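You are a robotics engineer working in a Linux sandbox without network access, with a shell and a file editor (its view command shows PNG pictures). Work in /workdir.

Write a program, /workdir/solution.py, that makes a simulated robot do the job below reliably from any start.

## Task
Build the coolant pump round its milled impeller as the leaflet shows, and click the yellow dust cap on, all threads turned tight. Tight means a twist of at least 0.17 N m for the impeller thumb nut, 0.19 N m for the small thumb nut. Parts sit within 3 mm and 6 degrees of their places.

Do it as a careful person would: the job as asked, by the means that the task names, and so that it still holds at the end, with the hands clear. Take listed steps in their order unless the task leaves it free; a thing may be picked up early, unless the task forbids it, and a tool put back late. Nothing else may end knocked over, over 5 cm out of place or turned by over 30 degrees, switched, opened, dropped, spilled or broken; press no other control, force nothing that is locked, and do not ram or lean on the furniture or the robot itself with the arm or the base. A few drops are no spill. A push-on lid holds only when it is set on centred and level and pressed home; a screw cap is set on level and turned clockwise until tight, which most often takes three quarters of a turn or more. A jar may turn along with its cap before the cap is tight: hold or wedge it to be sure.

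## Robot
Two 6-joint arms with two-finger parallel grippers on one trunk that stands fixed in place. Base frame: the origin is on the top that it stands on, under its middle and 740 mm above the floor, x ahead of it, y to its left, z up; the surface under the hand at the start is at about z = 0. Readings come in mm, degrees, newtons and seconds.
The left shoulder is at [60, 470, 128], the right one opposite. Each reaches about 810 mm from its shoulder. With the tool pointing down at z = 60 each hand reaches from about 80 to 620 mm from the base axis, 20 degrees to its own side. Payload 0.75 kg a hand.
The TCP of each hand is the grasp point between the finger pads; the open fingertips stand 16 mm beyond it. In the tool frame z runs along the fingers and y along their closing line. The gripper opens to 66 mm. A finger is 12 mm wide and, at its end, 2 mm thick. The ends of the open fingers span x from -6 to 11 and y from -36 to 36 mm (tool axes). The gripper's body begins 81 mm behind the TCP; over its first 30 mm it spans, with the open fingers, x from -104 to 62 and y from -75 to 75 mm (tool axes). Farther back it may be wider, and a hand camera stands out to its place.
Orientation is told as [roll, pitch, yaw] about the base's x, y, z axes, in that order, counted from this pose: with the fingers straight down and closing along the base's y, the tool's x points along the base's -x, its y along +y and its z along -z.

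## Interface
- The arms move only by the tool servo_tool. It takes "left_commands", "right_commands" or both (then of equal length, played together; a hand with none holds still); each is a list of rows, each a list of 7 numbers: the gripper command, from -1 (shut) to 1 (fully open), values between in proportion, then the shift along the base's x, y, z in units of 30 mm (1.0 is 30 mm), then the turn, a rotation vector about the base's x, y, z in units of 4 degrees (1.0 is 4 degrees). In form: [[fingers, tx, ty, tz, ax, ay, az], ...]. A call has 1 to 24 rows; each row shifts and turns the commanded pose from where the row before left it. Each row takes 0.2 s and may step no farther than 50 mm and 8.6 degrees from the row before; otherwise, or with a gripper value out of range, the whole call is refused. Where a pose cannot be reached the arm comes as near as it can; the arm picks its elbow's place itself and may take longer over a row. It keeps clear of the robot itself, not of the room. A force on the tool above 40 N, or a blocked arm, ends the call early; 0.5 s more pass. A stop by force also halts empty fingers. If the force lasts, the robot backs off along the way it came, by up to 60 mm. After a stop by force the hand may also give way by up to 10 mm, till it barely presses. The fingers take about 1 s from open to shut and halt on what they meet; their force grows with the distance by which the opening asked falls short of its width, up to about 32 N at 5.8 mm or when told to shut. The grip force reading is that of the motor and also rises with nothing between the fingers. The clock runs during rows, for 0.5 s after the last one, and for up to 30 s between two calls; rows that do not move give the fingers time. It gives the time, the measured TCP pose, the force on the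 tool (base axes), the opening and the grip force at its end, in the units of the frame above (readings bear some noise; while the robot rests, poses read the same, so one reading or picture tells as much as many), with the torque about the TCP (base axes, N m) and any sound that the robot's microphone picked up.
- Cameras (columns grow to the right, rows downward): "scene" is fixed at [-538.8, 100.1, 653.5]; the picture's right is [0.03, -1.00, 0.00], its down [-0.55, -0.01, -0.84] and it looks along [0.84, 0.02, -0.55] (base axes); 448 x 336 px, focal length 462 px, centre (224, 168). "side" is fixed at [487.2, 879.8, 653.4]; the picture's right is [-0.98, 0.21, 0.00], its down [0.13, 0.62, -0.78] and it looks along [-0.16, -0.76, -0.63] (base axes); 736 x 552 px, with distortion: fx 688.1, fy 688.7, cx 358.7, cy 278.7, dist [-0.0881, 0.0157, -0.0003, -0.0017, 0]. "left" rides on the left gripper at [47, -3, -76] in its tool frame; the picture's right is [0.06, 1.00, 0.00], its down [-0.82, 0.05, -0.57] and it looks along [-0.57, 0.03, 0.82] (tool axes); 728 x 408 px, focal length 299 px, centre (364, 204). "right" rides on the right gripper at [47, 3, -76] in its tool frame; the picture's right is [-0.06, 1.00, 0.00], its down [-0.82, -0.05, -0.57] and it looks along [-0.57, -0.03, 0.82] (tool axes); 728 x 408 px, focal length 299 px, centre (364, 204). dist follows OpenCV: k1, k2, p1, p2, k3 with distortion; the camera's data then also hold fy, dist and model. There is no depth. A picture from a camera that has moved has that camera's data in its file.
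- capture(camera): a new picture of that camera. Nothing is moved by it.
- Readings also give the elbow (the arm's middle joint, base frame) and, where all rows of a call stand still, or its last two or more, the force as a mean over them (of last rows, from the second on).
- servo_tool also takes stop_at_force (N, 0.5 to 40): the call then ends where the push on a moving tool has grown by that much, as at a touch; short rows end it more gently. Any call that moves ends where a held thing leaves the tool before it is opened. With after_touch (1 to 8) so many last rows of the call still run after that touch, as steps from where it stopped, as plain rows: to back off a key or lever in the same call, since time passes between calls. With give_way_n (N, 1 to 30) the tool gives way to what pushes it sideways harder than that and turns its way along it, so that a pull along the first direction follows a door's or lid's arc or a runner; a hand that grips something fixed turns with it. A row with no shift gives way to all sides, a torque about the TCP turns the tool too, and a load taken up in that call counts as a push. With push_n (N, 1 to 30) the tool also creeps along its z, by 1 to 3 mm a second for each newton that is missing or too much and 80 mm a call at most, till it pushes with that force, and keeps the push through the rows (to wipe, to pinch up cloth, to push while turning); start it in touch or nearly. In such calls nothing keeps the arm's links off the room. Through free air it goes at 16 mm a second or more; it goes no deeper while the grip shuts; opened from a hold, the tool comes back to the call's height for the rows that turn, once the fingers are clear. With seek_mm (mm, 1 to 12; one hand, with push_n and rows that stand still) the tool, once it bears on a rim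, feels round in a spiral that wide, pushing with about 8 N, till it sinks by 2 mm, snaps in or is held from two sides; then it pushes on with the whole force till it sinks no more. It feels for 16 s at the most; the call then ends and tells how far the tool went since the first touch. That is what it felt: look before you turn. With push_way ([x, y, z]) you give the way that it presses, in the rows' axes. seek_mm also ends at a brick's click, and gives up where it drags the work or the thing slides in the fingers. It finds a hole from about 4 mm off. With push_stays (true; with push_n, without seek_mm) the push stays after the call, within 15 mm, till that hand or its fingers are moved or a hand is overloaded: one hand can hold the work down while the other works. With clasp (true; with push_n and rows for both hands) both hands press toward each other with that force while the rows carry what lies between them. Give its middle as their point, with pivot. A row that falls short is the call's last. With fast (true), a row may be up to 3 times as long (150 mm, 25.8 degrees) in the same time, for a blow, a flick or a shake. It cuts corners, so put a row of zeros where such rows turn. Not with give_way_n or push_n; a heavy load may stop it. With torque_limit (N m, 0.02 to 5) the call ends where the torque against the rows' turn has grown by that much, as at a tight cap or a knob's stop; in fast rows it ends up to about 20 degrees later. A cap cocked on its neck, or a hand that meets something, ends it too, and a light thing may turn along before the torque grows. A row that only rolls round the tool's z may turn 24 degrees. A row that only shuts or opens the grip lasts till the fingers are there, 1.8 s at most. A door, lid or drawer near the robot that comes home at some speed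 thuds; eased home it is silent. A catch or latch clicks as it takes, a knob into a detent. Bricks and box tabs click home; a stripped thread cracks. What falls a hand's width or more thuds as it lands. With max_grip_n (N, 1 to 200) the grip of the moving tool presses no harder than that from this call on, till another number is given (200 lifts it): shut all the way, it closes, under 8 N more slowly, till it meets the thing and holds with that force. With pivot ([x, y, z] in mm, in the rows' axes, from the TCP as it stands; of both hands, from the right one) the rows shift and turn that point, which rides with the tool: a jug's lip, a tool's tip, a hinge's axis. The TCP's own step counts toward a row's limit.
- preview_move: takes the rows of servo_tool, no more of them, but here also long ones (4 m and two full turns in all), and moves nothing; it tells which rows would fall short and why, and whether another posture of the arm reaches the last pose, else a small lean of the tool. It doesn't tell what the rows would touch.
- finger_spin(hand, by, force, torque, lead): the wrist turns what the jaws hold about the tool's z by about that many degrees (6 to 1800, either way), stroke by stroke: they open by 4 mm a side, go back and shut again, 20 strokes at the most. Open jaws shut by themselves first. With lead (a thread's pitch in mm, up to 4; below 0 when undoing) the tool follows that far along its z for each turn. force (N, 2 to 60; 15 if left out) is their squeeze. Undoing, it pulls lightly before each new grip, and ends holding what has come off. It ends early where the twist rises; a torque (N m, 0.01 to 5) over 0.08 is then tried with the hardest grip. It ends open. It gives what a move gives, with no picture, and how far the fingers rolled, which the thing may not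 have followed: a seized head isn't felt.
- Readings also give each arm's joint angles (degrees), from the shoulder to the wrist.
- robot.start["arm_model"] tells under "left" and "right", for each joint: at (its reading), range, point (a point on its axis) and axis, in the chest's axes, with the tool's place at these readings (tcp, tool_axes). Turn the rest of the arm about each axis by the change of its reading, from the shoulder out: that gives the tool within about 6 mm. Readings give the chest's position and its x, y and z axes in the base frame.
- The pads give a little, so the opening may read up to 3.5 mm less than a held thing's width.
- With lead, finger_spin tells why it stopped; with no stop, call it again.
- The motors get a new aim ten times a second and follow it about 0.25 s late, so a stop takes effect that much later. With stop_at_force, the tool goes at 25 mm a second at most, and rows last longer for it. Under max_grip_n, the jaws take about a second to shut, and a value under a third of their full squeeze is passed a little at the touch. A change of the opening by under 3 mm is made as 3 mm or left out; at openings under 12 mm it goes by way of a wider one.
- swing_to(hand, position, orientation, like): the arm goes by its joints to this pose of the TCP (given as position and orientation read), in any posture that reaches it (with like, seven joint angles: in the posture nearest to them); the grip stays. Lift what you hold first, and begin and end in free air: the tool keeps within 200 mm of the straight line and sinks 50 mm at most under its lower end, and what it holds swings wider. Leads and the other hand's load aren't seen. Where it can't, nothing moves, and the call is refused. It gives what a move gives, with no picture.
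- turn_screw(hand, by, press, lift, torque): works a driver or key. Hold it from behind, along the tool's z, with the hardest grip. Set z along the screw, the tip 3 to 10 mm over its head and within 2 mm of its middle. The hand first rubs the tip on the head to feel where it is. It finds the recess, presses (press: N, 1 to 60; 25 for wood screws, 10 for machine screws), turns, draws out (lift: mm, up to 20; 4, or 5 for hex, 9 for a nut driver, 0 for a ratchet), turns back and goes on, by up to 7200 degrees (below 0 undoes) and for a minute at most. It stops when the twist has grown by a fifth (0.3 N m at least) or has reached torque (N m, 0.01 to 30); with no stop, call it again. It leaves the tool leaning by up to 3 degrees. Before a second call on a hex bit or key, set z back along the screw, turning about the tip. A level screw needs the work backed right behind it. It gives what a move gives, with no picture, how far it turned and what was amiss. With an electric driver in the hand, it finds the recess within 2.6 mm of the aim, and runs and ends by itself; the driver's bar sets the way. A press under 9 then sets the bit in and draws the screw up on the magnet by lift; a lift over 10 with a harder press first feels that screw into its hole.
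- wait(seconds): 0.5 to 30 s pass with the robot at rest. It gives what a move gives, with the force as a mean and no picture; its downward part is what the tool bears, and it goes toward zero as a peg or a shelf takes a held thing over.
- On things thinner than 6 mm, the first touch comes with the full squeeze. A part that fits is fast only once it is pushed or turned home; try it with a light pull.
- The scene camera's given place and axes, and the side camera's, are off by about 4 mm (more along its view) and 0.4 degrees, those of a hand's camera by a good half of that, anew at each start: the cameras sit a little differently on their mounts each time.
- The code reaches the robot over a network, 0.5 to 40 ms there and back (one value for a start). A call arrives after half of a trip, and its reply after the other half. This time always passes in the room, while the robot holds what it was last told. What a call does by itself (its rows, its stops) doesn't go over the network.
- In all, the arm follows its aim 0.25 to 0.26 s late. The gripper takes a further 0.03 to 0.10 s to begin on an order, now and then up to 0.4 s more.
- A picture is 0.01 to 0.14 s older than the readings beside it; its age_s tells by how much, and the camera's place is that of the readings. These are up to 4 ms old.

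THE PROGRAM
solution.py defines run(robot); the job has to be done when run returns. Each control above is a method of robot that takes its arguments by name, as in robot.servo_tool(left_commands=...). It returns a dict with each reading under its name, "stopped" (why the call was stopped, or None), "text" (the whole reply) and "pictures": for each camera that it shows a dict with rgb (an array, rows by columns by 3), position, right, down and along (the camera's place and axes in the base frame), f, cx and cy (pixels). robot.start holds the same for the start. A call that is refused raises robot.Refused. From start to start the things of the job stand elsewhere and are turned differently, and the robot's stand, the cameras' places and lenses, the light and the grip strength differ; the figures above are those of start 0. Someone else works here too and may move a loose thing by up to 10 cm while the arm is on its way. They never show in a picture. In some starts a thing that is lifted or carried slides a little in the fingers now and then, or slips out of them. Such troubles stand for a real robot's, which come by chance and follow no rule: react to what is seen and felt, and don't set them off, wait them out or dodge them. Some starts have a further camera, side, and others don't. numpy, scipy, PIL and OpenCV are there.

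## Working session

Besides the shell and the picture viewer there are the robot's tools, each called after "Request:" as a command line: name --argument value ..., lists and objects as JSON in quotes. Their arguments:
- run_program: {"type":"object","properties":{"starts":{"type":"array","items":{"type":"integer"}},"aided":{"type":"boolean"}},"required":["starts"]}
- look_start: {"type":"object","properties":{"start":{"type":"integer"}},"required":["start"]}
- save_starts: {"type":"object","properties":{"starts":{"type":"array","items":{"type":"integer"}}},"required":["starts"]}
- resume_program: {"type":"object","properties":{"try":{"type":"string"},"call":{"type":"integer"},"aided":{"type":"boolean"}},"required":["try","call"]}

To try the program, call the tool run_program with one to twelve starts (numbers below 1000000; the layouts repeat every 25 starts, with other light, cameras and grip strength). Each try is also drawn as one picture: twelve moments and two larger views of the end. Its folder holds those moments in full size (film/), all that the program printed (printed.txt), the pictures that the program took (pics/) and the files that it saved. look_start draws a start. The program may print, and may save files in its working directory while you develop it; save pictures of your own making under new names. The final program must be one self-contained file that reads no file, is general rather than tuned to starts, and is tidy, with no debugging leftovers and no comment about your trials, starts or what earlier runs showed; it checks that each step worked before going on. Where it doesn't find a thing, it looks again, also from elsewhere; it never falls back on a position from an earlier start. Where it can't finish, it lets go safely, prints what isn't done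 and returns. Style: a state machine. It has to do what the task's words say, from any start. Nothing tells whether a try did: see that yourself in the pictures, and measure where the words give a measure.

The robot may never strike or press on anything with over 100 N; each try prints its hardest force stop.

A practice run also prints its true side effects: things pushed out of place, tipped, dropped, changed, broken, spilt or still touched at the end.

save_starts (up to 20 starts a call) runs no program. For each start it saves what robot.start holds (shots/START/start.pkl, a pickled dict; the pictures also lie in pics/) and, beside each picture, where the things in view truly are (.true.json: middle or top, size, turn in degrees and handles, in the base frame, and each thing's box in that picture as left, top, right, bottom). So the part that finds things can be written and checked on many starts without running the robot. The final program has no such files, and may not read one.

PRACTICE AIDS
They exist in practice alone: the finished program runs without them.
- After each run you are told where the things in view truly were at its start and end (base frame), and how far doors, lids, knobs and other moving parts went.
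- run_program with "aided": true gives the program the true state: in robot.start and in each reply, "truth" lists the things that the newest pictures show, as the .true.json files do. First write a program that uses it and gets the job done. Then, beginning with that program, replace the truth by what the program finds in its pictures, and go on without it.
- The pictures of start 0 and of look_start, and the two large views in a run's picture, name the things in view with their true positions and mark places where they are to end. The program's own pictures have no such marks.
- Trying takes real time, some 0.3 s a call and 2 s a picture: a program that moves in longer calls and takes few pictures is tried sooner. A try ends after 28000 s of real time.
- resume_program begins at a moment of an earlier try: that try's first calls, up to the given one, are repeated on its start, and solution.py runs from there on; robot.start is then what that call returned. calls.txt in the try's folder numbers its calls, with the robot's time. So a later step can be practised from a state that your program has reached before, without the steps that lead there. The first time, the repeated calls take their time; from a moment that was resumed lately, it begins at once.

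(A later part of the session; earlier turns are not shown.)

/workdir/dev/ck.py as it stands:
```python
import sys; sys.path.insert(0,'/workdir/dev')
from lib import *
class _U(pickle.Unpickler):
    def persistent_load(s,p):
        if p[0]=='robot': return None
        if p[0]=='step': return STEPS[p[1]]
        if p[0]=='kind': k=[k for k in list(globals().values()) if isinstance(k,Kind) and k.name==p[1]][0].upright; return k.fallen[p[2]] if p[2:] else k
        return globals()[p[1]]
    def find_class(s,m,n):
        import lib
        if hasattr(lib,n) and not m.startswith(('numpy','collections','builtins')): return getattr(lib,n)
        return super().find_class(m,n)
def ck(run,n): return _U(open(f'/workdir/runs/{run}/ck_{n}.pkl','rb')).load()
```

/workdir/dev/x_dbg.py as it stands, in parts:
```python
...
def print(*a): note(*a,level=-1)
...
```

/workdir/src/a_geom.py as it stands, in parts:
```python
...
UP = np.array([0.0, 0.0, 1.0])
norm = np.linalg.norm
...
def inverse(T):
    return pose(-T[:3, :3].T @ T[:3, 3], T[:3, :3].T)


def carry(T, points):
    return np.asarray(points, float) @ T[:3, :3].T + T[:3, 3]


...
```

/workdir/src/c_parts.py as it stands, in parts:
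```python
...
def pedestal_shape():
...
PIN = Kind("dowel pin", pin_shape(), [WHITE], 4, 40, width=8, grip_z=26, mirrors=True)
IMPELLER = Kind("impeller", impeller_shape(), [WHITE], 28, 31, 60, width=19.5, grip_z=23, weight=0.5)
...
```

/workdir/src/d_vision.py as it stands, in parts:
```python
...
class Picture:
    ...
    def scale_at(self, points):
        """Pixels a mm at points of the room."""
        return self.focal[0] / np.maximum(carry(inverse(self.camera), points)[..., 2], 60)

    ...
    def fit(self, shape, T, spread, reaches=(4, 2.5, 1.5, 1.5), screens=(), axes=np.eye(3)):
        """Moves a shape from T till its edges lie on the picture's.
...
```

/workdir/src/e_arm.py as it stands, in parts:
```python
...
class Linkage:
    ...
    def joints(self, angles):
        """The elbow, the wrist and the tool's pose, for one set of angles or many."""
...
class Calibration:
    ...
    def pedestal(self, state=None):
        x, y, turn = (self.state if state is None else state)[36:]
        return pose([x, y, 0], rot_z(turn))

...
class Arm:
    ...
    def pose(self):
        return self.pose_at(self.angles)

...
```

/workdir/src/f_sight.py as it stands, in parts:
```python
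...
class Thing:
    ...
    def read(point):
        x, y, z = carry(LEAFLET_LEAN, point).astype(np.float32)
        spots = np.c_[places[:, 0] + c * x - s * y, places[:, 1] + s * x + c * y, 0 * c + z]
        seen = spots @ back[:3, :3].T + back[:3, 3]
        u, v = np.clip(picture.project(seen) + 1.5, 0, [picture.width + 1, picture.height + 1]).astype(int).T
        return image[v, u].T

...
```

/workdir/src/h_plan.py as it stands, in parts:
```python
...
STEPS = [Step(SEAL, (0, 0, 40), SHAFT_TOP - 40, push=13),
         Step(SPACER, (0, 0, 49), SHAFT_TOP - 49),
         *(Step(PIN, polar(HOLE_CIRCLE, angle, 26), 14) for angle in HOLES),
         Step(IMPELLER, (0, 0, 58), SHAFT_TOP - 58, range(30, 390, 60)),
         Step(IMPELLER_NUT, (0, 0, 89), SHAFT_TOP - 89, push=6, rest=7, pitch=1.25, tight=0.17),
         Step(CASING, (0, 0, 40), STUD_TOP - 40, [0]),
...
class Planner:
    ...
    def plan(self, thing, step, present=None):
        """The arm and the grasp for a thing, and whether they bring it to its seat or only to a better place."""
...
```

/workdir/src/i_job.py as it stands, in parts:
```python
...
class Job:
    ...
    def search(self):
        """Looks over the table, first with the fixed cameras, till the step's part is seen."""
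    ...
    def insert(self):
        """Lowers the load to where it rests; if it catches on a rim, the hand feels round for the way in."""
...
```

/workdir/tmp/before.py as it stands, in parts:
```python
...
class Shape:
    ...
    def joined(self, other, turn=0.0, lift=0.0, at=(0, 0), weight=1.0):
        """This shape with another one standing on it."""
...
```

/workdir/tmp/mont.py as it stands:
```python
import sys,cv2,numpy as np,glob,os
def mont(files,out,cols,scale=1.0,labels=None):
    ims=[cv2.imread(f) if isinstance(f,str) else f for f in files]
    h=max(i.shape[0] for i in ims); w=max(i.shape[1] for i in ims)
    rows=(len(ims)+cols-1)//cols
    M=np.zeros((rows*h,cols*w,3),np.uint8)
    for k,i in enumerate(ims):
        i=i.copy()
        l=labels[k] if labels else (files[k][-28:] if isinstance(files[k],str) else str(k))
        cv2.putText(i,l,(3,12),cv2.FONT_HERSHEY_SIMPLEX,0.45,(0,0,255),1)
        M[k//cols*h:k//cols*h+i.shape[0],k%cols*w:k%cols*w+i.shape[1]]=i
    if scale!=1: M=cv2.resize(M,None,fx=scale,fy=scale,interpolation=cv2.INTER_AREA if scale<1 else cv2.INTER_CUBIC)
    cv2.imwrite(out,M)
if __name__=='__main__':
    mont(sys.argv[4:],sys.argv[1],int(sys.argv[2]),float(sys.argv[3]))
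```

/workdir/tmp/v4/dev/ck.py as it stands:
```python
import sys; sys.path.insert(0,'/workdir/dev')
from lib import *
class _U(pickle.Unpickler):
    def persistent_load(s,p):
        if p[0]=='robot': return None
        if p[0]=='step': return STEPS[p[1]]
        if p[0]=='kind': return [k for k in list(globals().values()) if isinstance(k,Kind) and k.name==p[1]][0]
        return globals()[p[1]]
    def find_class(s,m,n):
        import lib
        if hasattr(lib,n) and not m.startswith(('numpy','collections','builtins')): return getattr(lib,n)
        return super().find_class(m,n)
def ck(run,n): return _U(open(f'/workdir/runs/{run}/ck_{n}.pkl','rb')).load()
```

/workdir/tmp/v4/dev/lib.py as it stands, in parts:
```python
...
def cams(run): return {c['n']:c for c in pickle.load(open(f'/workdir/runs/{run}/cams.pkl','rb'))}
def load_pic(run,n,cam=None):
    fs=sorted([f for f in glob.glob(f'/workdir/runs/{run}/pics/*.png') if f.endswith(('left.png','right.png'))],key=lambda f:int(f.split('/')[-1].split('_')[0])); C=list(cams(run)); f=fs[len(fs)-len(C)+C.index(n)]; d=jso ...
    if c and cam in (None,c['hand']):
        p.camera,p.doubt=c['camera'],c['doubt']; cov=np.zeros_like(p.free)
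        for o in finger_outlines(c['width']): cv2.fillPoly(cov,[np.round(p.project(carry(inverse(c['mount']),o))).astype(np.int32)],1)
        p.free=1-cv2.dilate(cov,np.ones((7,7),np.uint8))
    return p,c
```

```bash
cd /workdir && cat > tmp/q2.py <<'E'
import sys; sys.path.insert(0,'/workdir/dev')
from ck import *
J=pickle.load(open('/workdir/runs/051_start44015/joints.pkl','rb'))
for j in J:
    if 150<=j[0]<=190 or 223<=j[0]<=237: print(j[0],j[1][0],'aim',j[3],'at',j[5],'F',j[9],j[10])
E
python3 tmp/q2.py; ls runs/051_start44015/pics runs/051_start44015/film | head -60 | tr '\n' ' '; grep -n "def load_pic" -A12 dev/*.py | head -40
```

```text
150 r aim [67.45 35.57 51.68 -5.09 62.7  10.55] at [67.08 35.65 52.04 -5.   62.91 10.27] F [2.0, 2.0, 5.3] 20
151 r aim [67.75 36.02 53.5  -5.35 60.31 11.04] at [67.4  36.48 53.31 -5.26 60.94 10.83] F [2.1, 2.4, 6.0] 1
154 r aim [66.98 46.74 33.43 -4.73 69.72  9.55] at [66.92 46.73 35.09 -4.71 69.25  9.55] F [-11.1, -24.2, -7.4] 4
155 r aim [67.23 43.02 46.33 -5.41 58.46 10.76] at [66.9  46.11 45.7  -5.23 59.31 10.37] F [10.4, 24.0, 1.3] 5
156 r aim [67.23 43.13 48.19 -5.41 56.65 10.87] at [66.99 46.02 48.21 -5.28 56.99 10.66] F [10.7, 23.8, 0.2] 1
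157 r aim [67.2  43.55 47.62 -5.38 56.8  10.82] at [66.99 46.04 48.11 -5.27 57.07 10.65] F [1.7, 2.9, -4.3] 1
158 r aim [67.17 43.99 47.97 -5.41 56.02 10.87] at [66.99 46.07 48.01 -5.21 56.31 10.6 ] F [7.4, 18.0, 1.5] 3
160 r aim [66.92 43.59 50.77 -5.41 53.61 10.85] at [66.98 45.93 51.27 -5.32 53.6  10.72] F [9.0, 21.0, 1.2] 4
162 r aim [66.85 44.04 50.13 -5.35 53.79 10.74] at [66.91 45.92 51.28 -5.33 53.61 10.75] F [0.1, 2.4, -1.6] 1
164 r aim [66.94 42.49 44.33 -5.04 60.61 10.32] at [66.87 45.33 44.9  -4.75 60.73 10.06] F [-1.4, -2.5, -7.8] 7
166 r aim [67.81 33.91 52.93 -5.77 61.65 11.35] at [67.49 37.3  51.98 -5.34 61.97 10.65] F [10.6, 22.6, 2.5] 4
169 r aim [66.97 46.49 32.47 -4.9  70.6   9.66] at [66.94 46.67 33.79 -4.73 70.31  9.65] F [-11.1, -24.4, -7.1] 4
170 r aim [66.97 45.74 45.64 -5.42 59.06 10.75] at [66.91 46.26 46.09 -5.3  58.87 10.54] F [-3.8, -9.5, -0.9] 5
171 r aim [66.97 43.2  46.97 -5.16 57.7  10.75] at [66.88 46.04 47.84 -5.11 57.42 10.54] F [10.4, 25.8, 1.2] 1
172 r aim [66.99 43.63 46.53 -5.17 57.71 10.77] at [66.92 45.97 47.89 -5.15 57.35 10.58] F [-1.1, 0.8, -4.1] 1
173 r aim [66.99 44.04 47.22 -5.23 56.62 10.89] at [66.87 45.94 47.85 -5.08 56.79 10.58] F [2.5, 3.6, -0.1] 3
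175 r aim [67.01 44.02 49.7  -5.4  54.16 11.19] at [66.9  45.87 49.77 -5.28 54.35 10.94] F [6.0, 15.3, 3.0] 5
177 r aim [67.04 43.54 52.2  -5.57 52.16 11.47] at [66.88 45.89 52.   -5.38 52.31 11.16] F [8.3, 18.6, 2.2] 3
179 r aim [67.04 43.63 52.61 -5.61 51.66 11.53] at [66.91 45.94 52.11 -5.44 52.05 11.23] F [7.5, 19.6, 1.7] 2
180 r aim [67.04 43.72 53.02 -5.65 51.17 11.6 ] at [66.87 45.97 52.49 -5.34 51.52 11.17] F [7.1, 17.0, 1.7] 2
181 r aim [67.05 43.93 53.77 -5.73 50.21 11.73] at [66.9  45.92 53.3  -5.47 50.58 11.32] F [6.8, 16.1, 2.0] 2
182 r aim [67.05 44.04 54.14 -5.77 49.73 11.79] at [66.93 45.9  53.74 -5.55 50.07 11.43] F [6.2, 16.4, 2.1] 2
183 r aim [67.05 44.16 54.49 -5.81 49.26 11.86] at [66.94 45.84 54.19 -5.61 49.58 11.51] F [5.4, 13.5, 2.5] 2
184 r aim [67.05 44.29 54.84 -5.86 48.79 11.93] at [66.88 45.83 54.55 -5.5  49.1  11.42] F [5.1, 13.2, 2.8] 2
185 r aim [67.06 44.42 55.18 -5.9  48.32 11.99] at [66.91 45.73 55.08 -5.63 48.38 11.55] F [6.8, 16.8, 7.0] 2
186 r aim [67.06 44.56 55.51 -5.95 47.86 12.06] at [66.92 45.65 55.3  -5.7  48.05 11.61] F [6.4, 15.5, 7.5] 2
187 r aim [67.06 44.7  55.82 -5.99 47.4  12.13] at [66.94 45.56 55.6  -5.82 47.54 11.72] F [4.6, 14.6, 9.2] 2
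188 r aim [67.06 44.85 56.13 -6.04 46.95 12.2 ] at [66.95 45.43 55.92 -5.9  47.16 11.8 ] F [1.7, 3.4, 8.5] 2
189 r aim [67.07 45.   56.43 -6.08 46.5  12.27] at [66.92 45.35 56.17 -5.82 46.78 11.73] F [4.6, 10.7, 11.4] 2
190 r aim [67.07 45.   56.38 -6.   46.52 12.02] at [66.93 45.3  56.29 -5.86 46.61 11.77] F [4.4, 11.1, 11.3] 1
224 r aim [67.58 36.46 52.58 -5.88 61.96 11.58] at [67.32 36.53 53.12 -5.81 61.99 11.19] F [2.4, 2.1, 5.4] 20
227 r aim [67.11 47.75 30.81 -5.01 71.95  9.95] at [67.19 47.95 32.08 -5.29 71.84 10.01] F [-10.6, -23.7, -6.2] 4
228 r aim [67.09 43.27 45.09 -5.45 59.56 11.05] at [67.05 46.15 45.07 -5.42 60.04 10.81] F [11.2, 25.1, 2.2] 5
229 r aim [67.09 43.27 46.66 -5.57 58.   11.05] at [67.04 45.76 46.63 -5.56 58.27 10.88] F [10.2, 24.0, 4.1] 1
230 r aim [67.11 42.92 49.48 -5.75 55.54 11.37] at [67.05 44.5  49.37 -5.74 55.69 11.2 ] F [8.3, 21.3, 7.2] 4
231 r aim [67.15 42.85 52.75 -6.01 52.37 11.82] at [67.05 43.15 52.49 -5.92 52.21 11.44] F [7.1, 16.2, 12.0] 6
233 r aim [67.19 42.77 56.77 -6.39 48.45 12.43] at [67.03 41.64 56.14 -6.15 47.94 11.9 ] F [5.4, 14.2, 19.0] 7
235 r aim [67.25 43.12 60.61 -6.89 44.29 13.17] at [67.03 41.08 59.44 -6.7  43.51 12.63] F [7.2, 14.7, 23.7] 8
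237 r aim [67.25 37.47 56.27 -6.44 47.34 12.21] at [67.   40.62 56.91 -6.21 47.49 12.21] F [1.0, 0.4, -7.6] 5
runs/051_start44015/film: 00_0s.png 01_20s.png 02_43s.png 03_65s.png 04_88s.png 05_111s.png 06_151s.png 07_188s.png 08_237s.png 09_308s.png 10_382s.png 11_464s.png  runs/051_start44015/pics: 000_left.json 000_left.png 000_right.json 000_right.png 000_scene.json 000_scene.png 000_side.json 000_side.png 008_scene.json 008_scene.png 009_side.json 009_side.png 014_left.json 014_left.png 017_left.json 017_left.png 022_left.json 022_left.png 029_right.json 029_right.png 033_right.json 033_right.png 038_right.json 038_right.png 045_left.json 045_left.png 050_left.json 050_left.png 057_left.json 057_left.png 061_left.json 061_left.png 064_left.json 064_left.png 070_left.json 070_left.png 072_left.json 072_left.png 074_left.json 074_left.png 097_left.json 097_left.png 101_left.json 101_left.png 106_left.json dev/lib.py:50:def load_pic(run,n,cam=None):
dev/lib.py-51-    fs=sorted([f for f in glob.glob(f'/workdir/runs/{run}/pics/*.png') if f.endswith(('left.png','right.png'))],key=lambda f:int(f.split('/')[-1].split('_')[0])); C=list(cams(run)); f=fs[len(fs)-len(C)+C.index(n)]; d=json.load(open(f[:-4]+'.json')); d['rgb']=cv2.imread(f)[:,:,::-1]; p=Picture(d); c=cams(run).get(n)
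dev/lib.py-52-    if c and cam in (None,c['hand']):
dev/lib.py-53-        p.camera,p.doubt=c['camera'],c['doubt']; cov=np.zeros_like(p.free)
dev/lib.py-54-        for o in finger_outlines(c['width']): cv2.fillPoly(cov,[np.round(p.project(carry(inverse(c['mount']),o))).astype(np.int32)],1)
dev/lib.py-55-        p.free=1-cv2.dilate(cov,np.ones((7,7),np.uint8))
dev/lib.py-56-    return p,c
```

View /workdir/runs/051_start44015/film.png

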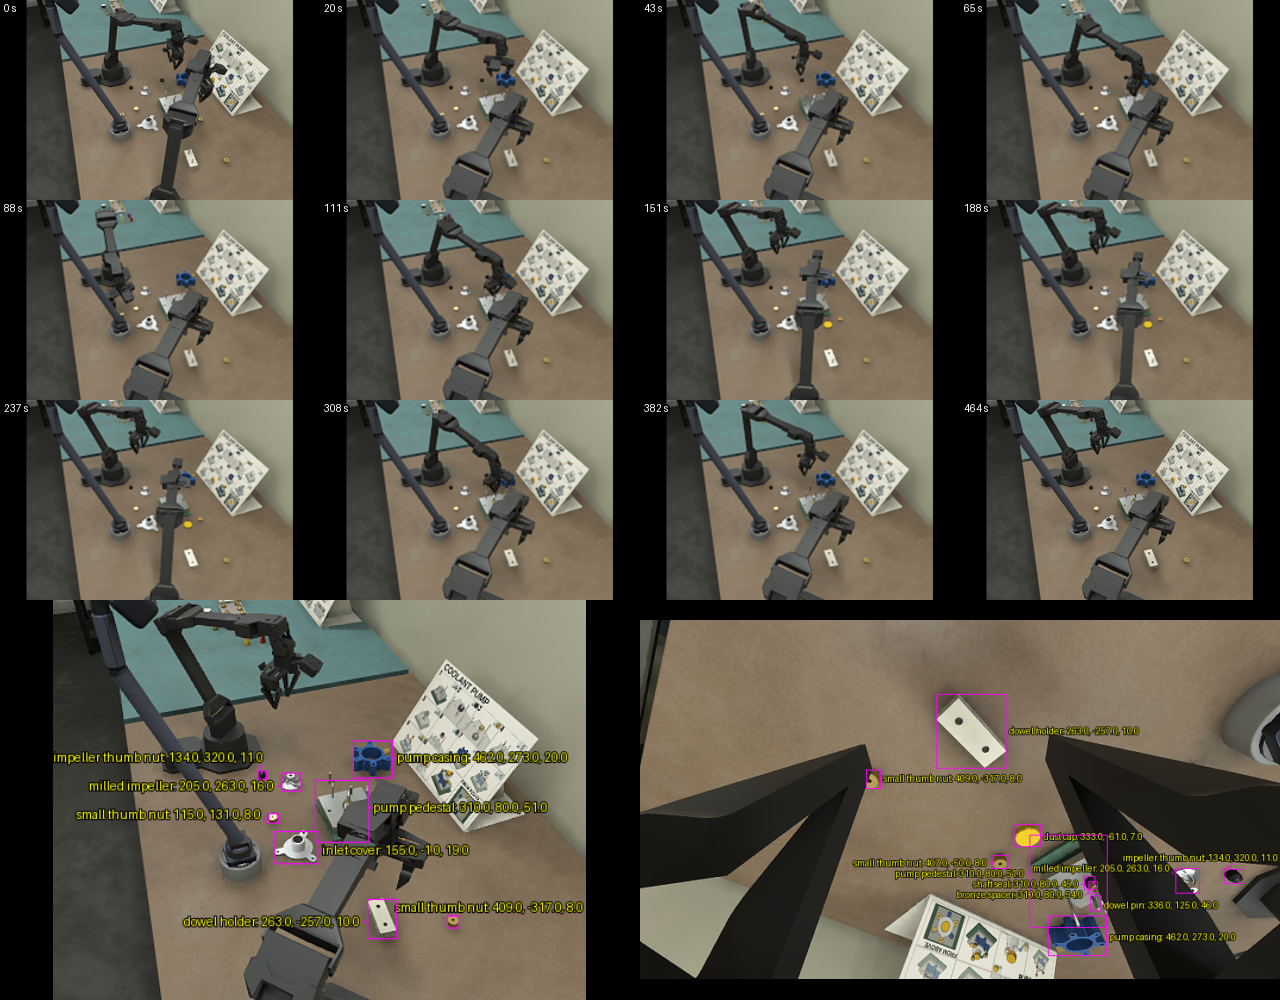

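```bash
cd /workdir && sed -n 40,60p dev/lib.py; cat src/d_vision.py | sed -n 1,186p; nproc
```

```text
        for k,x in zip(free,d): par[k]+=x
    if verbose:
        sd=np.sqrt(np.diag(np.linalg.inv(A)))
        print('share',np.round(sc,2)); print(', '.join(f'{k}={par[k]:.2f}±{s:.2f}' for k,s in zip(free,sd)))
    return par
KINDS={'shaft seal':SEAL,'bronze spacer':SPACER,'milled impeller':IMPELLER,'dowel pin':PIN,'pump casing':CASING,'inlet cover':COVER,'impeller thumb nut':IMPELLER_NUT,'dust cap':CAP,'small thumb nut':NUT,'dowel holder':HOLDER}
def judge(thing,truth,tol=30):
    c=[(norm(np.array(t['centre'][:2])-thing.T[:2,3]),t['name']) for t in truth if t['name'] in KINDS and t['name']!='dowel pin']
    d,n=min(c); return ('ok' if KINDS[n] is thing.kind else n) if d<tol else 'none',d
def cams(run): return {c['n']:c for c in pickle.load(open(f'/workdir/runs/{run}/cams.pkl','rb'))}
def load_pic(run,n,cam=None):
    fs=sorted([f for f in glob.glob(f'/workdir/runs/{run}/pics/*.png') if f.endswith(('left.png','right.png'))],key=lambda f:int(f.split('/')[-1].split('_')[0])); C=list(cams(run)); f=fs[len(fs)-len(C)+C.index(n)]; d=json.load(open(f[:-4]+'.json')); d['rgb']=cv2.imread(f)[:,:,::-1]; p=Picture(d); c=cams(run).get(n)
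    if c and cam in (None,c['hand']):
        p.camera,p.doubt=c['camera'],c['doubt']; cov=np.zeros_like(p.free)
        for o in finger_outlines(c['width']): cv2.fillPoly(cov,[np.round(p.project(carry(inverse(c['mount']),o))).astype(np.int32)],1)
        p.free=1-cv2.dilate(cov,np.ones((7,7),np.uint8))
    return p,c
# -------------------------------------------------------------------- vision

class Picture:
    """One camera picture, with the means to fit shapes to it. Poses here are in the camera's frame."""

    BINS = 8

    def __init__(self, data):
        self.rgb = np.ascontiguousarray(data["rgb"][:, :, :3], np.uint8)
        self.height, self.width = self.rgb.shape[:2]
        self.focal = np.array([data["f"], data.get("fy", data["f"])])
        self.centre = np.array([data["cx"], data["cy"]]) - 0.5
        if data.get("dist") is not None:
            K = np.diag([*self.focal, 1.0])
            K[:2, 2] = self.centre
            self.rgb = cv2.undistort(self.rgb, K, np.array(data["dist"], float))
        axes = np.array([data["right"], data["down"], data["along"]], float).T
        self.camera = pose(data["position"], Rotation.from_matrix(axes).as_matrix())
        self.doubt = (5, 0.5, 0.5)      # how far the table's height and its two tilts may differ as seen from there
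        self.free = np.ones((self.height, self.width), np.uint8)
        lab = cv2.cvtColor(self.rgb.astype(np.float32) / 255, cv2.COLOR_RGB2Lab)
        self.tone = np.dstack([cv2.GaussianBlur(lab[:, :, 0], (0, 0), 0.5),
                               1.5 * cv2.GaussianBlur(lab[:, :, 1:], (0, 0), 0.8)])
        self._edge_maps = self._colours = None

    def project(self, points):
        return points[..., :2] / np.maximum(points[..., 2:], 1.0) * self.focal + self.centre

    def ray(self, pixel):
        return np.r_[(np.asarray(pixel, float) - self.centre) / self.focal, 1.0]

    def on_plane(self, pixel, z):
        """Where the ray of a pixel meets the level plane at height z."""
        ray = self.camera[:3, :3] @ self.ray(pixel)
        return self.camera[:3, 3] + ray * (z - self.camera[2, 3]) / min(ray[2], -1e-3)

    def scale_at(self, points):
        """Pixels a mm at points of the room."""
        return self.focal[0] / np.maximum(carry(inverse(self.camera), points)[..., 2], 60)

    def shows(self, pixels, border=2):
        u, v = np.round(pixels).astype(int).T
        inside = (u >= border) & (v >= border) & (u < self.width - border) & (v < self.height - border)
        return inside & (self.free[np.clip(v, 0, self.height - 1), np.clip(u, 0, self.width - 1)] > 0)

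    @staticmethod
    def sample(image, pixels):
        pixels = np.asarray(pixels, np.float32)
        return cv2.remap(image, pixels[..., 0], pixels[..., 1], cv2.INTER_LINEAR, borderMode=cv2.BORDER_REPLICATE)

    @property
    def colours(self):
        """Each pixel's colour by name, told from how it differs from the wooden table's."""
        if self._colours is None:
            logs = np.log(cv2.GaussianBlur(self.rgb.astype(np.float32), (0, 0), 0.7) + 12)
            tones = logs.mean(2), logs[..., 0] - logs[..., 1], logs[..., 2] - logs[..., 1]
            wood = (tones[0] > 4.1) & (abs(tones[1] - 0.26) < 0.19) & (abs(tones[2] + 0.32) < 0.24) & (self.free > 0)
            light, red, blue = (tone - np.median(tone[wood] if wood.any() else tone) for tone in tones)
            grey = (blue - red > 0.15) | (red < -0.085)
            self._colours = np.select(
                [(red < -0.2) & (blue > 0.42) | (red < -0.3) & (blue > 0.2), (red < -0.27) & (blue > -0.1),
                 (blue < -0.13) & (red < 0.12), grey & (light < -0.4) | (light < -1.0), grey],
                [BLUE, GREEN, YELLOW, BLACK, WHITE], TABLE).astype(np.uint8)
        return self._colours

    def colours_at(self, pixels):
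        """The colours at those pixels that the picture shows."""
        u, v = np.round(pixels[self.shows(pixels, 0)]).astype(int).T
        return self.colours[v, u]

    def visible_edges(self, shape, T, screens=(), clip=True):
        """Edge points of a shape that nothing hides: their numbers, places, pixels, normals and weights."""
        eye = inverse(T)[:3, 3]
        points, tangents, weights = shape.edges(eye)
        seen = carry(T, points)
        pixels = self.project(seen)
        keep = (weights > 0) & (seen[:, 2] > 15) & ~shape.hides(points, eye)
        if clip:
            keep &= self.shows(pixels)
        for other, U in screens:
            back = inverse(U)
            keep &= ~other.hides(carry(back, seen), back[:3, 3], margin=1.0)
        along = self.project(seen + 0.1 * tangents @ T[:3, :3].T) - pixels
        along /= np.maximum(norm(along, axis=1, keepdims=True), 1e-9)
        normals = np.c_[-along[:, 1], along[:, 0]]
        return np.flatnonzero(keep), points[keep], pixels[keep], normals[keep], weights[keep]

    def find_edges(self, pixels, normals, reach):
        """Along each normal, the offset, strength and brightness step of the likeliest edge."""
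        steps = np.arange(-np.ceil(reach) - 1, np.ceil(reach) + 1.01, 0.5)
        line = pixels[:, None] + normals[:, None] * steps[None, :, None]
        side = np.c_[normals[:, 1], -normals[:, 0]][:, None]
        profile = sum(self.sample(self.tone, line + k * side) for k in (-0.8, 0, 0.8)) / 3
        change = profile[:, 2:] - profile[:, :-2]
        slope = norm(change, axis=2)
        before, middle, after = slope[:, :-2], slope[:, 1:-1], slope[:, 2:]
        worth = middle * ((middle >= before) & (middle >= after)) * np.exp(-0.5 * (steps[2:-2] / reach) ** 2)
        rows, best = np.arange(len(pixels)), worth.argmax(1)
        before, middle, after = before[rows, best], middle[rows, best], after[rows, best]
        peak = np.clip((after - before) / np.maximum(2 * middle - before - after, 1e-6), -1, 1)
        offset = steps[2:-2][best] + 0.25 * peak
        strength = np.where(worth[rows, best] > 0, middle, 0)
        return offset, strength, change[rows, best + 1, 0] / np.maximum(middle, 1e-6)

    def fit(self, shape, T, spread, reaches=(4, 2.5, 1.5, 1.5), screens=(), axes=np.eye(3)):
        """Moves a shape from T till its edges lie on the picture's.

        spread is how far it may lie from T: three shifts and three turns, in a frame where it has the given axes.
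        """
        change = block_diag(axes, axes, 1)
        stiffness = change.T @ np.diag(1 / np.r_[spread, 0.25] ** 2) @ change
        prior, glow, result = T, 0.0, Fit(T, 0.0, 0, stiffness[:6, :6])
        for reach in reaches:
            _, points, pixels, normals, weights = self.visible_edges(shape, T, screens)
            if len(points) < 8:
                return Fit(T, 0.0, 0, stiffness[:6, :6])
            offset, strength, brighter = self.find_edges(pixels, normals, reach)
            found = pixels + normals * offset[:, None]
            trust = weights * strength ** 2 / (strength ** 2 + 3.0 ** 2)
            for scale in (reach / 2, reach / 3, reach / 4):
                seen = carry(T, points)
                now = self.project(seen)
                miss = ((found - now) * normals).sum(1) + glow * brighter
                pull = np.c_[normals * self.focal, -((now - self.centre) * normals).sum(1)] / seen[:, 2:] @ T[:3, :3]
                J = np.c_[pull, np.cross(points, pull) * np.pi / 180, -brighter]
                w = trust / (1 + (miss / scale) ** 2) ** 2 / 0.5 ** 2
                H = J.T @ (J * w[:, None]) + stiffness
                step = np.linalg.solve(H, J.T @ (w * miss) - stiffness @ np.r_[step_between(prior, T), glow])
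                T, glow = nudge(T, step), glow + step[6]
            hit = trust * np.exp(-0.5 * (miss / 0.7) ** 2)
            result = Fit(T, hit.sum() / weights.sum(), weights.sum(), np.linalg.inv(np.linalg.inv(H)[:6, :6]))
        return result

    def edge_maps(self):
        """For each direction, how much of an edge runs that way at or near each pixel."""
        if self._edge_maps is None:
            gx, gy = (cv2.Sobel(self.tone, cv2.CV_32F, *d, scale=1 / 8) for d in ((1, 0), (0, 1)))
            xx, xy, yy = (gx * gx).sum(2), (gx * gy).sum(2), (gy * gy).sum(2)
            maps = []
            for a in np.arange(self.BINS) * np.pi / self.BINS:
                c, s = np.float32(np.cos(a)), np.float32(np.sin(a))
                across = np.maximum(c * c * xx + 2 * c * s * xy + s * s * yy, 0)
                clean = np.maximum(across - 3 * (xx + yy - across), 0)
                maps.append(cv2.GaussianBlur(clean / (clean + 3.0 ** 2), (0, 0), 1.0))
            maps = np.array(maps)
            self._edge_maps = np.where(self.free > 0, maps, np.float32(0.15))
        return self._edge_maps

    def slide(self, shape, T, reach, screens=()):
        """Slides a shape in its own x-y plane, by up to reach pixels, to where most edges agree."""
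        _, points, pixels, normals, weights = self.visible_edges(shape, T, screens, clip=False)
        if len(points) < 8:
            return 0.0, T
        maps = self.edge_maps()
        bins = np.round(np.arctan2(normals[:, 1], normals[:, 0]) / np.pi * self.BINS).astype(int) % self.BINS
        reach = int(reach)
        total = np.full((2 * reach + 1, 2 * reach + 1), 0.15 * weights.sum(), np.float32)
        for (u, v), k, weight in zip(np.round(pixels).astype(int) - reach, bins, weights):
            u0, v0 = max(u, 0), max(v, 0)
            u1, v1 = min(u + 2 * reach + 1, self.width), min(v + 2 * reach + 1, self.height)
            if u1 > u0 and v1 > v0:
                total[v0 - v:v1 - v, u0 - u:u1 - u] += weight * (maps[k, v0:v1, u0:u1] - 0.15)
        dv, du = np.unravel_index(total.argmax(), total.shape)
        inside = self.shows(pixels, 0)
        middle = carry(T, points[inside].mean(0) if inside.any() else points.mean(0))
        ray = self.ray(self.project(middle) + (du - reach, dv - reach))
        facing = ray @ T[:3, 2]
        if facing * (middle @ T[:3, 2]) <= 1e-3:
            return 0.0, T
        return float(total.max() / weights.sum()), shifted(T, ray * (middle @ T[:3, 2]) / facing - middle)

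    def search(self, shape, T, spread, reach, turns=(0,), screens=(), tries=3):
        """The best fit of a shape that lies up to reach pixels from T, turned by one of turns."""
        starts = sorted((self.slide(shape, T @ pose(axes=rot_z(turn)), reach, screens) for turn in turns),
                        key=lambda start: -start[0])
        return max((self.fit(shape, U, spread, screens=screens) for _, U in starts[:tries]), key=lambda f: f.worth)


class Fit:
    """A fitted pose, the share and the number of edge points that bear it out, and its sureness."""

    def __init__(self, T, share, count, information):
        self.T, self.share, self.count, self.information = T, share, count, information
        self.worth = share * count / (count + 15)


2
```

```bash
cd /workdir && cat src/f_sight.py; grep -h "CHECK" runs/04[2-9]*/log.txt runs/05*/log.txt | sed 's/.*CHECK //; s/ share / /; s/ n .*//' | awk '{s=$NF; $NF=""; a[$0]=a[$0] " " s} END{for(k in a) print k, a[k]}' | python3 -c "
import sys,numpy as np,re
for l in sys.stdin:
    n=re.split(r' \d',l)[0]; v=np.sort([float(x) for x in l[len(n):].split()]); print(n,len(v),v[:14],np.median(v))"
```

```text
# --------------------------------------------------------------------- sight

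LEAFLET, LEAFLET_LEAN = leaflet_shape(), pose(axes=rot([-30, 0, 0]))


class Thing:
    """A part at a pose, with how like it it looked and at how many pixels a mm."""

    def __init__(self, kind, T, likeness=1.0, scale=1.0, in_holder=False):
        self.kind, self.T, self.likeness, self.scale, self.in_holder = kind, T, likeness, scale, in_holder

    @property
    def worth(self):
        return self.likeness * min(self.scale, 1.5) ** 0.5

    def overlaps(self, other):
        small, large = sorted((self.kind.radius, other.kind.radius))
        return norm(self.T[:2, 3] - other.T[:2, 3]) < 0.6 * large + 0.4 * small + 5 / min(self.scale, other.scale)


def hidden(points, eye, screens, margin=3):
    result = np.zeros(len(points), bool)
    for shape, T in screens:
        result |= shape.hides(carry(inverse(T), points), carry(inverse(T), eye), margin)
    return result


def find_leaflet(pictures):
    """Where the leaflet's board stands: there, its outline has paper inside and none outside."""
    x, y, turn = np.meshgrid(np.arange(250, 800, 12), np.arange(-450, 450, 12), np.arange(-170, -9, 4), indexing="ij")
    places = np.c_[x.ravel(), y.ravel(), turn.ravel()].astype(np.float32)
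    for fine in (False, True):
        score = sum(leaflet_score(picture, places, 8 if fine else 16) for picture in pictures)
        best = places[score.argmax()]
        near = itertools.product(range(-15, 16, 3), range(-15, 16, 3), range(-4, 5))
        places = best + np.array(list(near), np.float32)
    return pose([*best[:2], 0], rot_z(best[2]))


def leaflet_score(picture, places, margin):
    light = np.clip(picture.tone[..., 0] / np.percentile(picture.tone[..., 0], 95), 0, 1)
    paper = (picture.colours == WHITE) * light ** 2
    known = ((picture.colours != BLACK) & (picture.free > 0)).astype(np.float32)
    image = cv2.copyMakeBorder(np.dstack([paper * known, known]).astype(np.float32), 1, 1, 1, 1, cv2.BORDER_CONSTANT)
    points = LEAFLET.points[::1 if margin < 10 else 2]
    inward = np.cross(LEAFLET.tangents, [0, -1, 0])[::1 if margin < 10 else 2] * margin
    back, score = inverse(picture.camera).astype(np.float32), np.zeros(len(places), np.float32)
    c, s = np.cos(np.radians(places[:, 2])), np.sin(np.radians(places[:, 2]))

    def read(point):
        x, y, z = carry(LEAFLET_LEAN, point).astype(np.float32)
        spots = np.c_[places[:, 0] + c * x - s * y, places[:, 1] + s * x + c * y, 0 * c + z]
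        seen = spots @ back[:3, :3].T + back[:3, 3]
        u, v = np.clip(picture.project(seen) + 1.5, 0, [picture.width + 1, picture.height + 1]).astype(int).T
        return image[v, u].T

    for point, step in zip(points, inward):
        (inside, inside_known), (outside, outside_known) = read(point + step), read(point - step)
        score += (inside - outside) * inside_known * outside_known + 0.3 * (inside - 0.5 * inside_known)
    return score / len(points)


def patches(picture):
    """Middles, sizes and colours of the patches that stand out from the table."""
    for colours in ([WHITE, BLACK, YELLOW, GREEN, BLUE], [WHITE, GREEN], [WHITE], [BLACK], [YELLOW], [BLUE]):
        mask = np.isin(picture.colours, colours).astype(np.uint8) & picture.free
        for cleaning in (cv2.MORPH_CLOSE, cv2.MORPH_OPEN):
            mask = cv2.morphologyEx(mask, cleaning, np.ones((3, 3)))
        count, labels, stats, middles = cv2.connectedComponentsWithStats(mask)
        for i in range(1, count):
            left, top, width, height, area = stats[i]
            if area >= 25:
                window = np.s_[top:top + height, left:left + width]
                yield middles[i], area, np.bincount(picture.colours[window][labels[window] == i], minlength=6) / area


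def silhouette(picture, kind, T):
    """The colours within a part's outline and just round it, and the share of the part that is in view."""
    eye = carry(inverse(T), picture.camera[:3, 3])
    shadow = -eye[:2] * kind.height / max(eye[2] - kind.height, 20)
    side = np.linspace(-1, 1, 28) * (1.35 * kind.radius + 0.6 * norm(shadow) + 3)
    ground = np.array([(x + shadow[0] / 2, y + shadow[1] / 2, -0.01) for x in side for y in side])
    inside = kind.shape.hides(ground, eye, margin=0)
    fringe = ~kind.shape.hides(ground, eye, margin=2) & kind.shape.hides(ground, eye, margin=4 + kind.radius / 6)
    pixels = picture.project(carry(inverse(picture.camera) @ T, ground))
    within = picture.colours_at(pixels[inside])
    return within, picture.colours_at(pixels[fringe]), len(within) / max(inside.sum(), 1)


def likeness(picture, kind, fit):
    """How much a fitted part looks the part, from 0 to 1."""
    within, around, shown = silhouette(picture, kind, picture.camera @ fit.T)
    if shown < 0.55 or len(around) < 4:
        return 0.0
    if kind.mirrors:
        return fit.share * (around == TABLE).mean()
    coloured = np.isin(within, kind.colours).mean() ** 0.5 * (1 - np.isin(around, kind.colours).mean())
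    favour = np.interp(tilt_of(kind.lie), (0, 120, 180), (1, 1.1, 1.3))     # upside down, the upright outline fits too
    return fit.share * coloured * shown ** 0.3 * favour


def sight(picture, kind, place, reach, turns=None):
    """The best fit of a kind of part that stands on the table within reach mm of a pose."""
    T = inverse(picture.camera) @ place
    scale = picture.scale_at(place[:3, 3])
    fit = picture.search(kind.shape, T, (20, 20, *picture.doubt, 10 if kind.period else 0.1), 2 + reach * scale,
                         turns or range(0, kind.period or 1, 6), tries=6 if kind.period == 360 else 3)
    return Thing(kind, level(picture.camera @ fit.T), likeness(picture, kind, fit), scale)


def sightings(picture, kinds, screens, expected=()):
    """The parts of these kinds that a picture shows, the likeliest first."""
    eye, tried = picture.camera[:3, 3], []
    found = [sight(picture, thing.kind, shifted(thing.T, -UP * thing.T[2, 3]), 12) for thing in expected]
    for middle, area, shares in patches(picture):
        for kind in kinds:
            place = picture.on_plane(middle, kind.height / (1 if kind is PIN else 2))   # a pin shows only by its top
            scale = picture.scale_at(place)
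            size = area / scale ** 2 / kind.radius ** 2
            if GREEN in kind.colours:
                fits = shares[GREEN] > 0.01 and shares[WHITE] > 0.2 and 0.1 < size < 4
            else:
                least, most = 0.15 if kind.mirrors else 0.4, 7.5 - min(kind.radius, 45) / 9
                fits = shares[kind.colours].sum() > 0.4 and least < size < most
            steep = eye[2] > 0.55 * norm(place[:2] - eye[:2])
            if (fits and steep and scale * kind.radius > 3.5 and norm(place[:2]) < 800
                    and not any(other is kind and norm(place - spot) < 0.3 * kind.radius for other, spot in tried)
                    and not hidden([place], eye, screens)[0]):
                tried.append((kind, place))
                reach = kind.radius * (1 if GREEN in kind.colours or kind.mirrors else 0.5)
                found.append(sight(picture, kind, pose(place * [1, 1, 0]), reach))
    chosen = []
    for thing in sorted(found, key=lambda thing: -thing.likeness - thing.kind.radius / 300):
        bulky = [(other.kind.shape, other.T) for other in chosen if other.kind.radius > 2 * thing.kind.radius]
        if (thing.likeness > 0.33 and not any(thing.overlaps(other) for other in chosen)
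                and not hidden([thing.T[:3, 3] + UP * thing.kind.height / 2], eye, bulky)[0]):
            chosen.append(thing)
    return chosen


def fit_in_hand(picture, load, held, mount, screens):
    """The fit of a load that was last at pose held of the tool. Unless the picture speaks against it, it still is."""
    shape, back = load.kind.shape, inverse(mount)
    usual = np.array([1.0, 0.6, 3.5, 1.5, 4, 4 if load.kind.period else 0.5])

    def merit(fit):
        slip = step_between(pose(TIP), mount @ fit.T @ inverse(held) @ pose(TIP))
        return fit.worth - 0.02 * ((slip / usual)[:5] ** 2).sum()

    best = picture.fit(shape, back @ held, (0.5, 0.4, 0.5, 0.6, 1, 0.6), (2, 1.5, 1.5), screens, held[:3, :3])
    mark = max(merit(best) + 0.05, 0.25)
    for slip in np.random.default_rng(0).normal(size=(300, 6)) * usual:
        if best.share > 0.9 * load.likeness:
            break
        start = nudge(pose(TIP), slip) @ pose(-TIP) @ held
        fit = picture.fit(shape, back @ start, (2, 1, 2, 2, 5, 3), (7, 4, 2.5, 1.5, 1.5), screens, start[:3, :3])
        if merit(fit) > mark:
            best, mark = fit, merit(fit)
    return best


def pins_in(picture, holder, likely):
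    """The pins that stand in a holder. Where the picture cannot tell, they are taken to be there if that is likely."""
    back, pins = inverse(picture.camera), []
    for x in POCKETS:
        T = holder.T @ pose([x, 0, POCKET_FLOOR])
        fit = picture.fit(PIN.shape, back @ T, (0.6, 0.6, 0.2, 2, 2, 0.1), (2.5, 1.5, 1.5),
                          [(HOLDER.shape, back @ holder.T)])
        note(f"  pin share {fit.share:.2f} n {fit.count:.0f} scale {holder.scale:.2f}", level=2)  #dbg
        if fit.count < 10 or holder.scale < 1.1:
            pins += [Thing(PIN, T, 0.3, holder.scale, True)] * likely
        elif fit.share > 0.45:
            pins.append(Thing(PIN, picture.camera @ fit.T, fit.share, holder.scale, True))
    return pins


def stray_pin(picture, holder):
    """A list with the pin, if any, that has dropped on its holder: standing, lying, or leaning in a pocket's mouth."""
    picture, T, (lying, leaning) = copy.copy(picture), inverse(picture.camera) @ holder.T, PIN.fallen
    picture.free, picture._edge_maps, fits = picture.free.copy(), None, []
    mouths = [[polar(4.8, angle, 20) + (x, 0, 0) for angle in range(0, 360, 20)] for x in POCKETS]
    for outline in (rectangle(45, 18, 0), rectangle(45, 18, 20), *mouths):
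        cv2.polylines(picture.free, [np.round(picture.project(carry(T, outline))).astype(np.int32)], True, 0, 3)
    for x, y in itertools.product(range(-40, 41, 8), range(-12, 13, 8)):
        fits.append((PIN, picture.search(PIN.shape, T @ pose([x, y, 20]), (5, 5, 0.3, 0.3, 0.3, 0.1),
                                         6 * holder.scale)))
    for x in POCKETS:
        fits.append((lying, picture.search(lying.shape, T @ pose([x, 0, 20]), (20, 20, 0.3, 0.3, 0.3, 10),
                                           22 * holder.scale, range(0, 180, 8))))
        fits += [(leaning, picture.fit(leaning.shape, T @ pose(polar(8.5, turn, 14.5) + (x, 0, 0), rot_z(turn)),
                                       (0.5, 0.5, 1, 3, 3, 8), screens=[(HOLDER.shape, T)]))
                 for turn in range(0, 360, 15)]
    kind, fit = max(fits, key=lambda choice: choice[1].worth)
    note(f"  stray pin {tilt_of(kind.lie):.0f} share {fit.share:.2f} n {fit.count:.0f}", step_between(T, fit.T), level=1)  #dbg
    return [Thing(kind, picture.camera @ fit.T, fit.share, holder.scale, True)] * int(fit.worth > 0.3)


impeller thumb nut   60 [0.61 0.64 0.64 0.64 0.65 0.67 0.67 0.67 0.68 0.69 0.69 0.7  0.7  0.7 ] 0.72
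impeller   58 [0.53 0.55 0.57 0.57 0.57 0.58 0.58 0.58 0.58 0.59 0.59 0.6  0.61 0.61] 0.66
small thumb nut   166 [0.69 0.7  0.71 0.72 0.72 0.72 0.72 0.73 0.73 0.73 0.74 0.74 0.74 0.74] 0.81
casing   57 [0.83 0.85 0.85 0.85 0.86 0.86 0.86 0.86 0.86 0.87 0.87 0.87 0.88 0.88] 0.89
shaft seal   63 [0.1  0.18 0.2  0.29 0.63 0.68 0.68 0.68 0.69 0.7  0.71 0.71 0.71 0.71] 0.75
dust cap   55 [0.77 0.77 0.78 0.79 0.8  0.8  0.81 0.82 0.83 0.84 0.85 0.85 0.85 0.85] 0.87
inlet cover   55 [0.73 0.74 0.76 0.78 0.8  0.8  0.8  0.8  0.8  0.8  0.8  0.81 0.82 0.82] 0.85
bronze spacer   59 [0.73 0.77 0.78 0.79 0.79 0.79 0.79 0.79 0.79 0.8  0.8  0.8  0.8  0.8 ] 0.82
dowel pin   122 [0.   0.   0.   0.44 0.47 0.52 0.54 0.56 0.56 0.56 0.58 0.6  0.61 0.61] 0.74
```

```bash
cd /workdir && cat > tmp/q3.py <<'E'
import sys,re,os; sys.path.insert(0,'/workdir/dev')
from ck import *
ped=pedestal_shape(); neg=[];pos=[]
for run in sorted(os.listdir('/workdir/runs')):
    if not run.startswith(('048','050','051')): continue
    L=open(f'/workdir/runs/{run}/log.txt').read(); C=cams(run)
    m=re.search(r'\[(\d+)\] == next_step shaft',L) or re.search(r'\[(\d+)\] == find shaft',L); end=int(m.group(1))
    ns=[int(x) for x in re.findall(r'\[(\d+)\]   pedestal True',L)]
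    first=[n for n in ns if n<=end][1:]
    a=re.search(r'\[(\d+)\] == next_step impeller t=',L); b=re.search(r'\[(\d+)\] == next_step casing',L)
    later=[int(x) for x in re.findall(r'\[(\d+)\]  CHECK impeller',L)]
    for group,out in ((first,neg),(later,pos)):
        for n in group:
            if n not in C: continue
            p,c=load_pic(run,n); back=inverse(p.camera)
            f=p.fit(ped,back@c['ped'],(5,5,5,2,2,2)); 
            if f.share<0.4: continue
            scr=[(ped if out is neg else ped.joined(IMPELLER.shape,0,58,(0,0),.5),f.T)]
            for st in STEPS[2:4]:
                fits=[p.fit(PIN.shape,f.T@st.seats[0]@pose(UP*h),(1,1,1.5,1.5,1.5,.1),(4,2.5,1.5,1.5),scr) for h in np.arange(0,17,3)]
                g=max(fits,key=lambda f:f.worth+0.08*(f is fits[0]))
                if g.count>8: out.append((g.share,g.count,p.scale_at(carry(c['ped'],st.seats[0][:3,3]))))
for nm,v in (('neg',neg),('pos',pos)):
    v=np.array(v); print(nm,len(v),np.percentile(v[:,0],[0,1,5,25,50,75,95,99,100])); o=np.argsort(v[:,0]); print(v[o[-8:]].T if nm=='neg' else v[o[:8]].T)
E
python3 tmp/q3.py
```

```text
neg 179 [0.07 0.1  0.13 0.18 0.23 0.3  0.47 0.55 0.61]
[[ 0.49  0.5   0.5   0.53  0.54  0.54  0.56  0.61]
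 [11.9  11.9  10.2   9.2  11.9  14.6  12.9   9.2 ]
 [ 1.24  1.19  1.24  1.17  1.2   1.23  1.22  1.19]]
pos 83 [0.54 0.54 0.57 0.68 0.75 0.83 0.89 0.94 0.96]
[[ 0.54  0.54  0.54  0.57  0.57  0.58  0.58  0.6 ]
 [24.   24.   24.   24.   24.   24.   24.   24.  ]
 [ 1.72  1.51  1.59  1.56  1.7   1.52  1.49  1.53]]
```

```bash
cd /workdir && cat > tmp/q4.py <<'E'
import sys,re,os; sys.path.insert(0,'/workdir/dev')
from ck import *
for run in sorted(os.listdir('/workdir/runs')):
    if not '039'<=run<'9' or not os.path.exists(f'/workdir/runs/{run}/log.txt'): continue
    L=open(f'/workdir/runs/{run}/log.txt').read().splitlines()
    for i,l in enumerate(L):
        if 'slipped' in l:
            n=int(re.search(r'\[(\d+)\]',l).group(1)); st=[x for x in L[:i] if ' == ' in x][-1].split('== ')[1]
            row=re.search(r'row (\d+)',L[i-1]); plan=[x for x in L[:i] if ' plan ' in x][-1]; p=np.array(plan.split('[')[-1].strip(']').split(),float)
            try: _,tr,job,name=ck(run,n); a=job.arm; q=a.pose[:3,3]; ped=job.pedestal.T[:3,3]
            except Exception as e: print(run,'?',e); continue
            print(run,st[:24].ljust(24),'row',row and row.group(1),'from pick',round(norm(q[:2]-p[:2])),'z',round(q[2]),'to ped',round(norm(q[:2]-ped[:2])),'pick to ped',round(norm(p[:2]-ped[:2])))
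E
python3 tmp/q4.py; python3 - <<'E'
import sys; sys.path.insert(0,'/workdir/dev')
from ck import *
C=cams('051_start44003'); print([t for t in C[369]['truth'] if 'casing' in t['name']])
ims=[]
for n in (369,377,383):
    p,c=load_pic('051_start44003',n); ims.append(p.rgb[:,:,::-1])
cv2.imwrite('/workdir/tmp/o.png',np.vstack(ims))
E
```

```text
039_start0 align impeller t=0       row 6 from pick 53 z 127 to ped 273 pick to ped 323
040_start600 pick impeller thumb nut  row 4 from pick 3 z 43 to ped 188 pick to ped 187
040_start608 pick small thumb nut t=0 row 4 from pick 2 z 50 to ped 120 pick to ped 121
042_start20801 pick impeller t=0        row 4 from pick 5 z 63 to ped 266 pick to ped 264
042_start20802 pick impeller t=0        row 3 from pick 6 z 64 to ped 260 pick to ped 263
043_start30034 pick inlet cover t=0     row 4 from pick 5 z 75 to ped 177 pick to ped 173
046_start41014 align impeller thumb nut row 5 from pick 13 z 199 to ped 169 pick to ped 181
046_start41020 insert shaft seal t=0    row 3 from pick 150 z 90 to ped 7 pick to ped 151
048_start41020 pick impeller t=0        row 4 from pick 5 z 93 to ped 351 pick to ped 350
050_start43005 set_down casing t=0      row 9 from pick 92 z 98 to ped 186 pick to ped 190
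050_start43008 set_down impeller thumb  row 10 from pick 192 z 132 to ped 102 pick to ped 225
050_start43008 set_down casing t=0      row 1 from pick 95 z 98 to ped 202 pick to ped 228
050_start43013 pick bronze spacer t=0   row 4 from pick 4 z 45 to ped 316 pick to ped 315
050_start43013 align small thumb nut t= row 4 from pick 2 z 196 to ped 146 pick to ped 148
051_start44003 align casing t=0         row 5 from pick 57 z 205 to ped 139 pick to ped 196
[{'name': 'pump casing', 'centre': [376.0, 96.0, 35.0], 'size': [115.0, 124.0, 40.0], 'yaw': -158.0, 'tilt': 16, 'foot_top_z': [0.0, 70.0]}]
```

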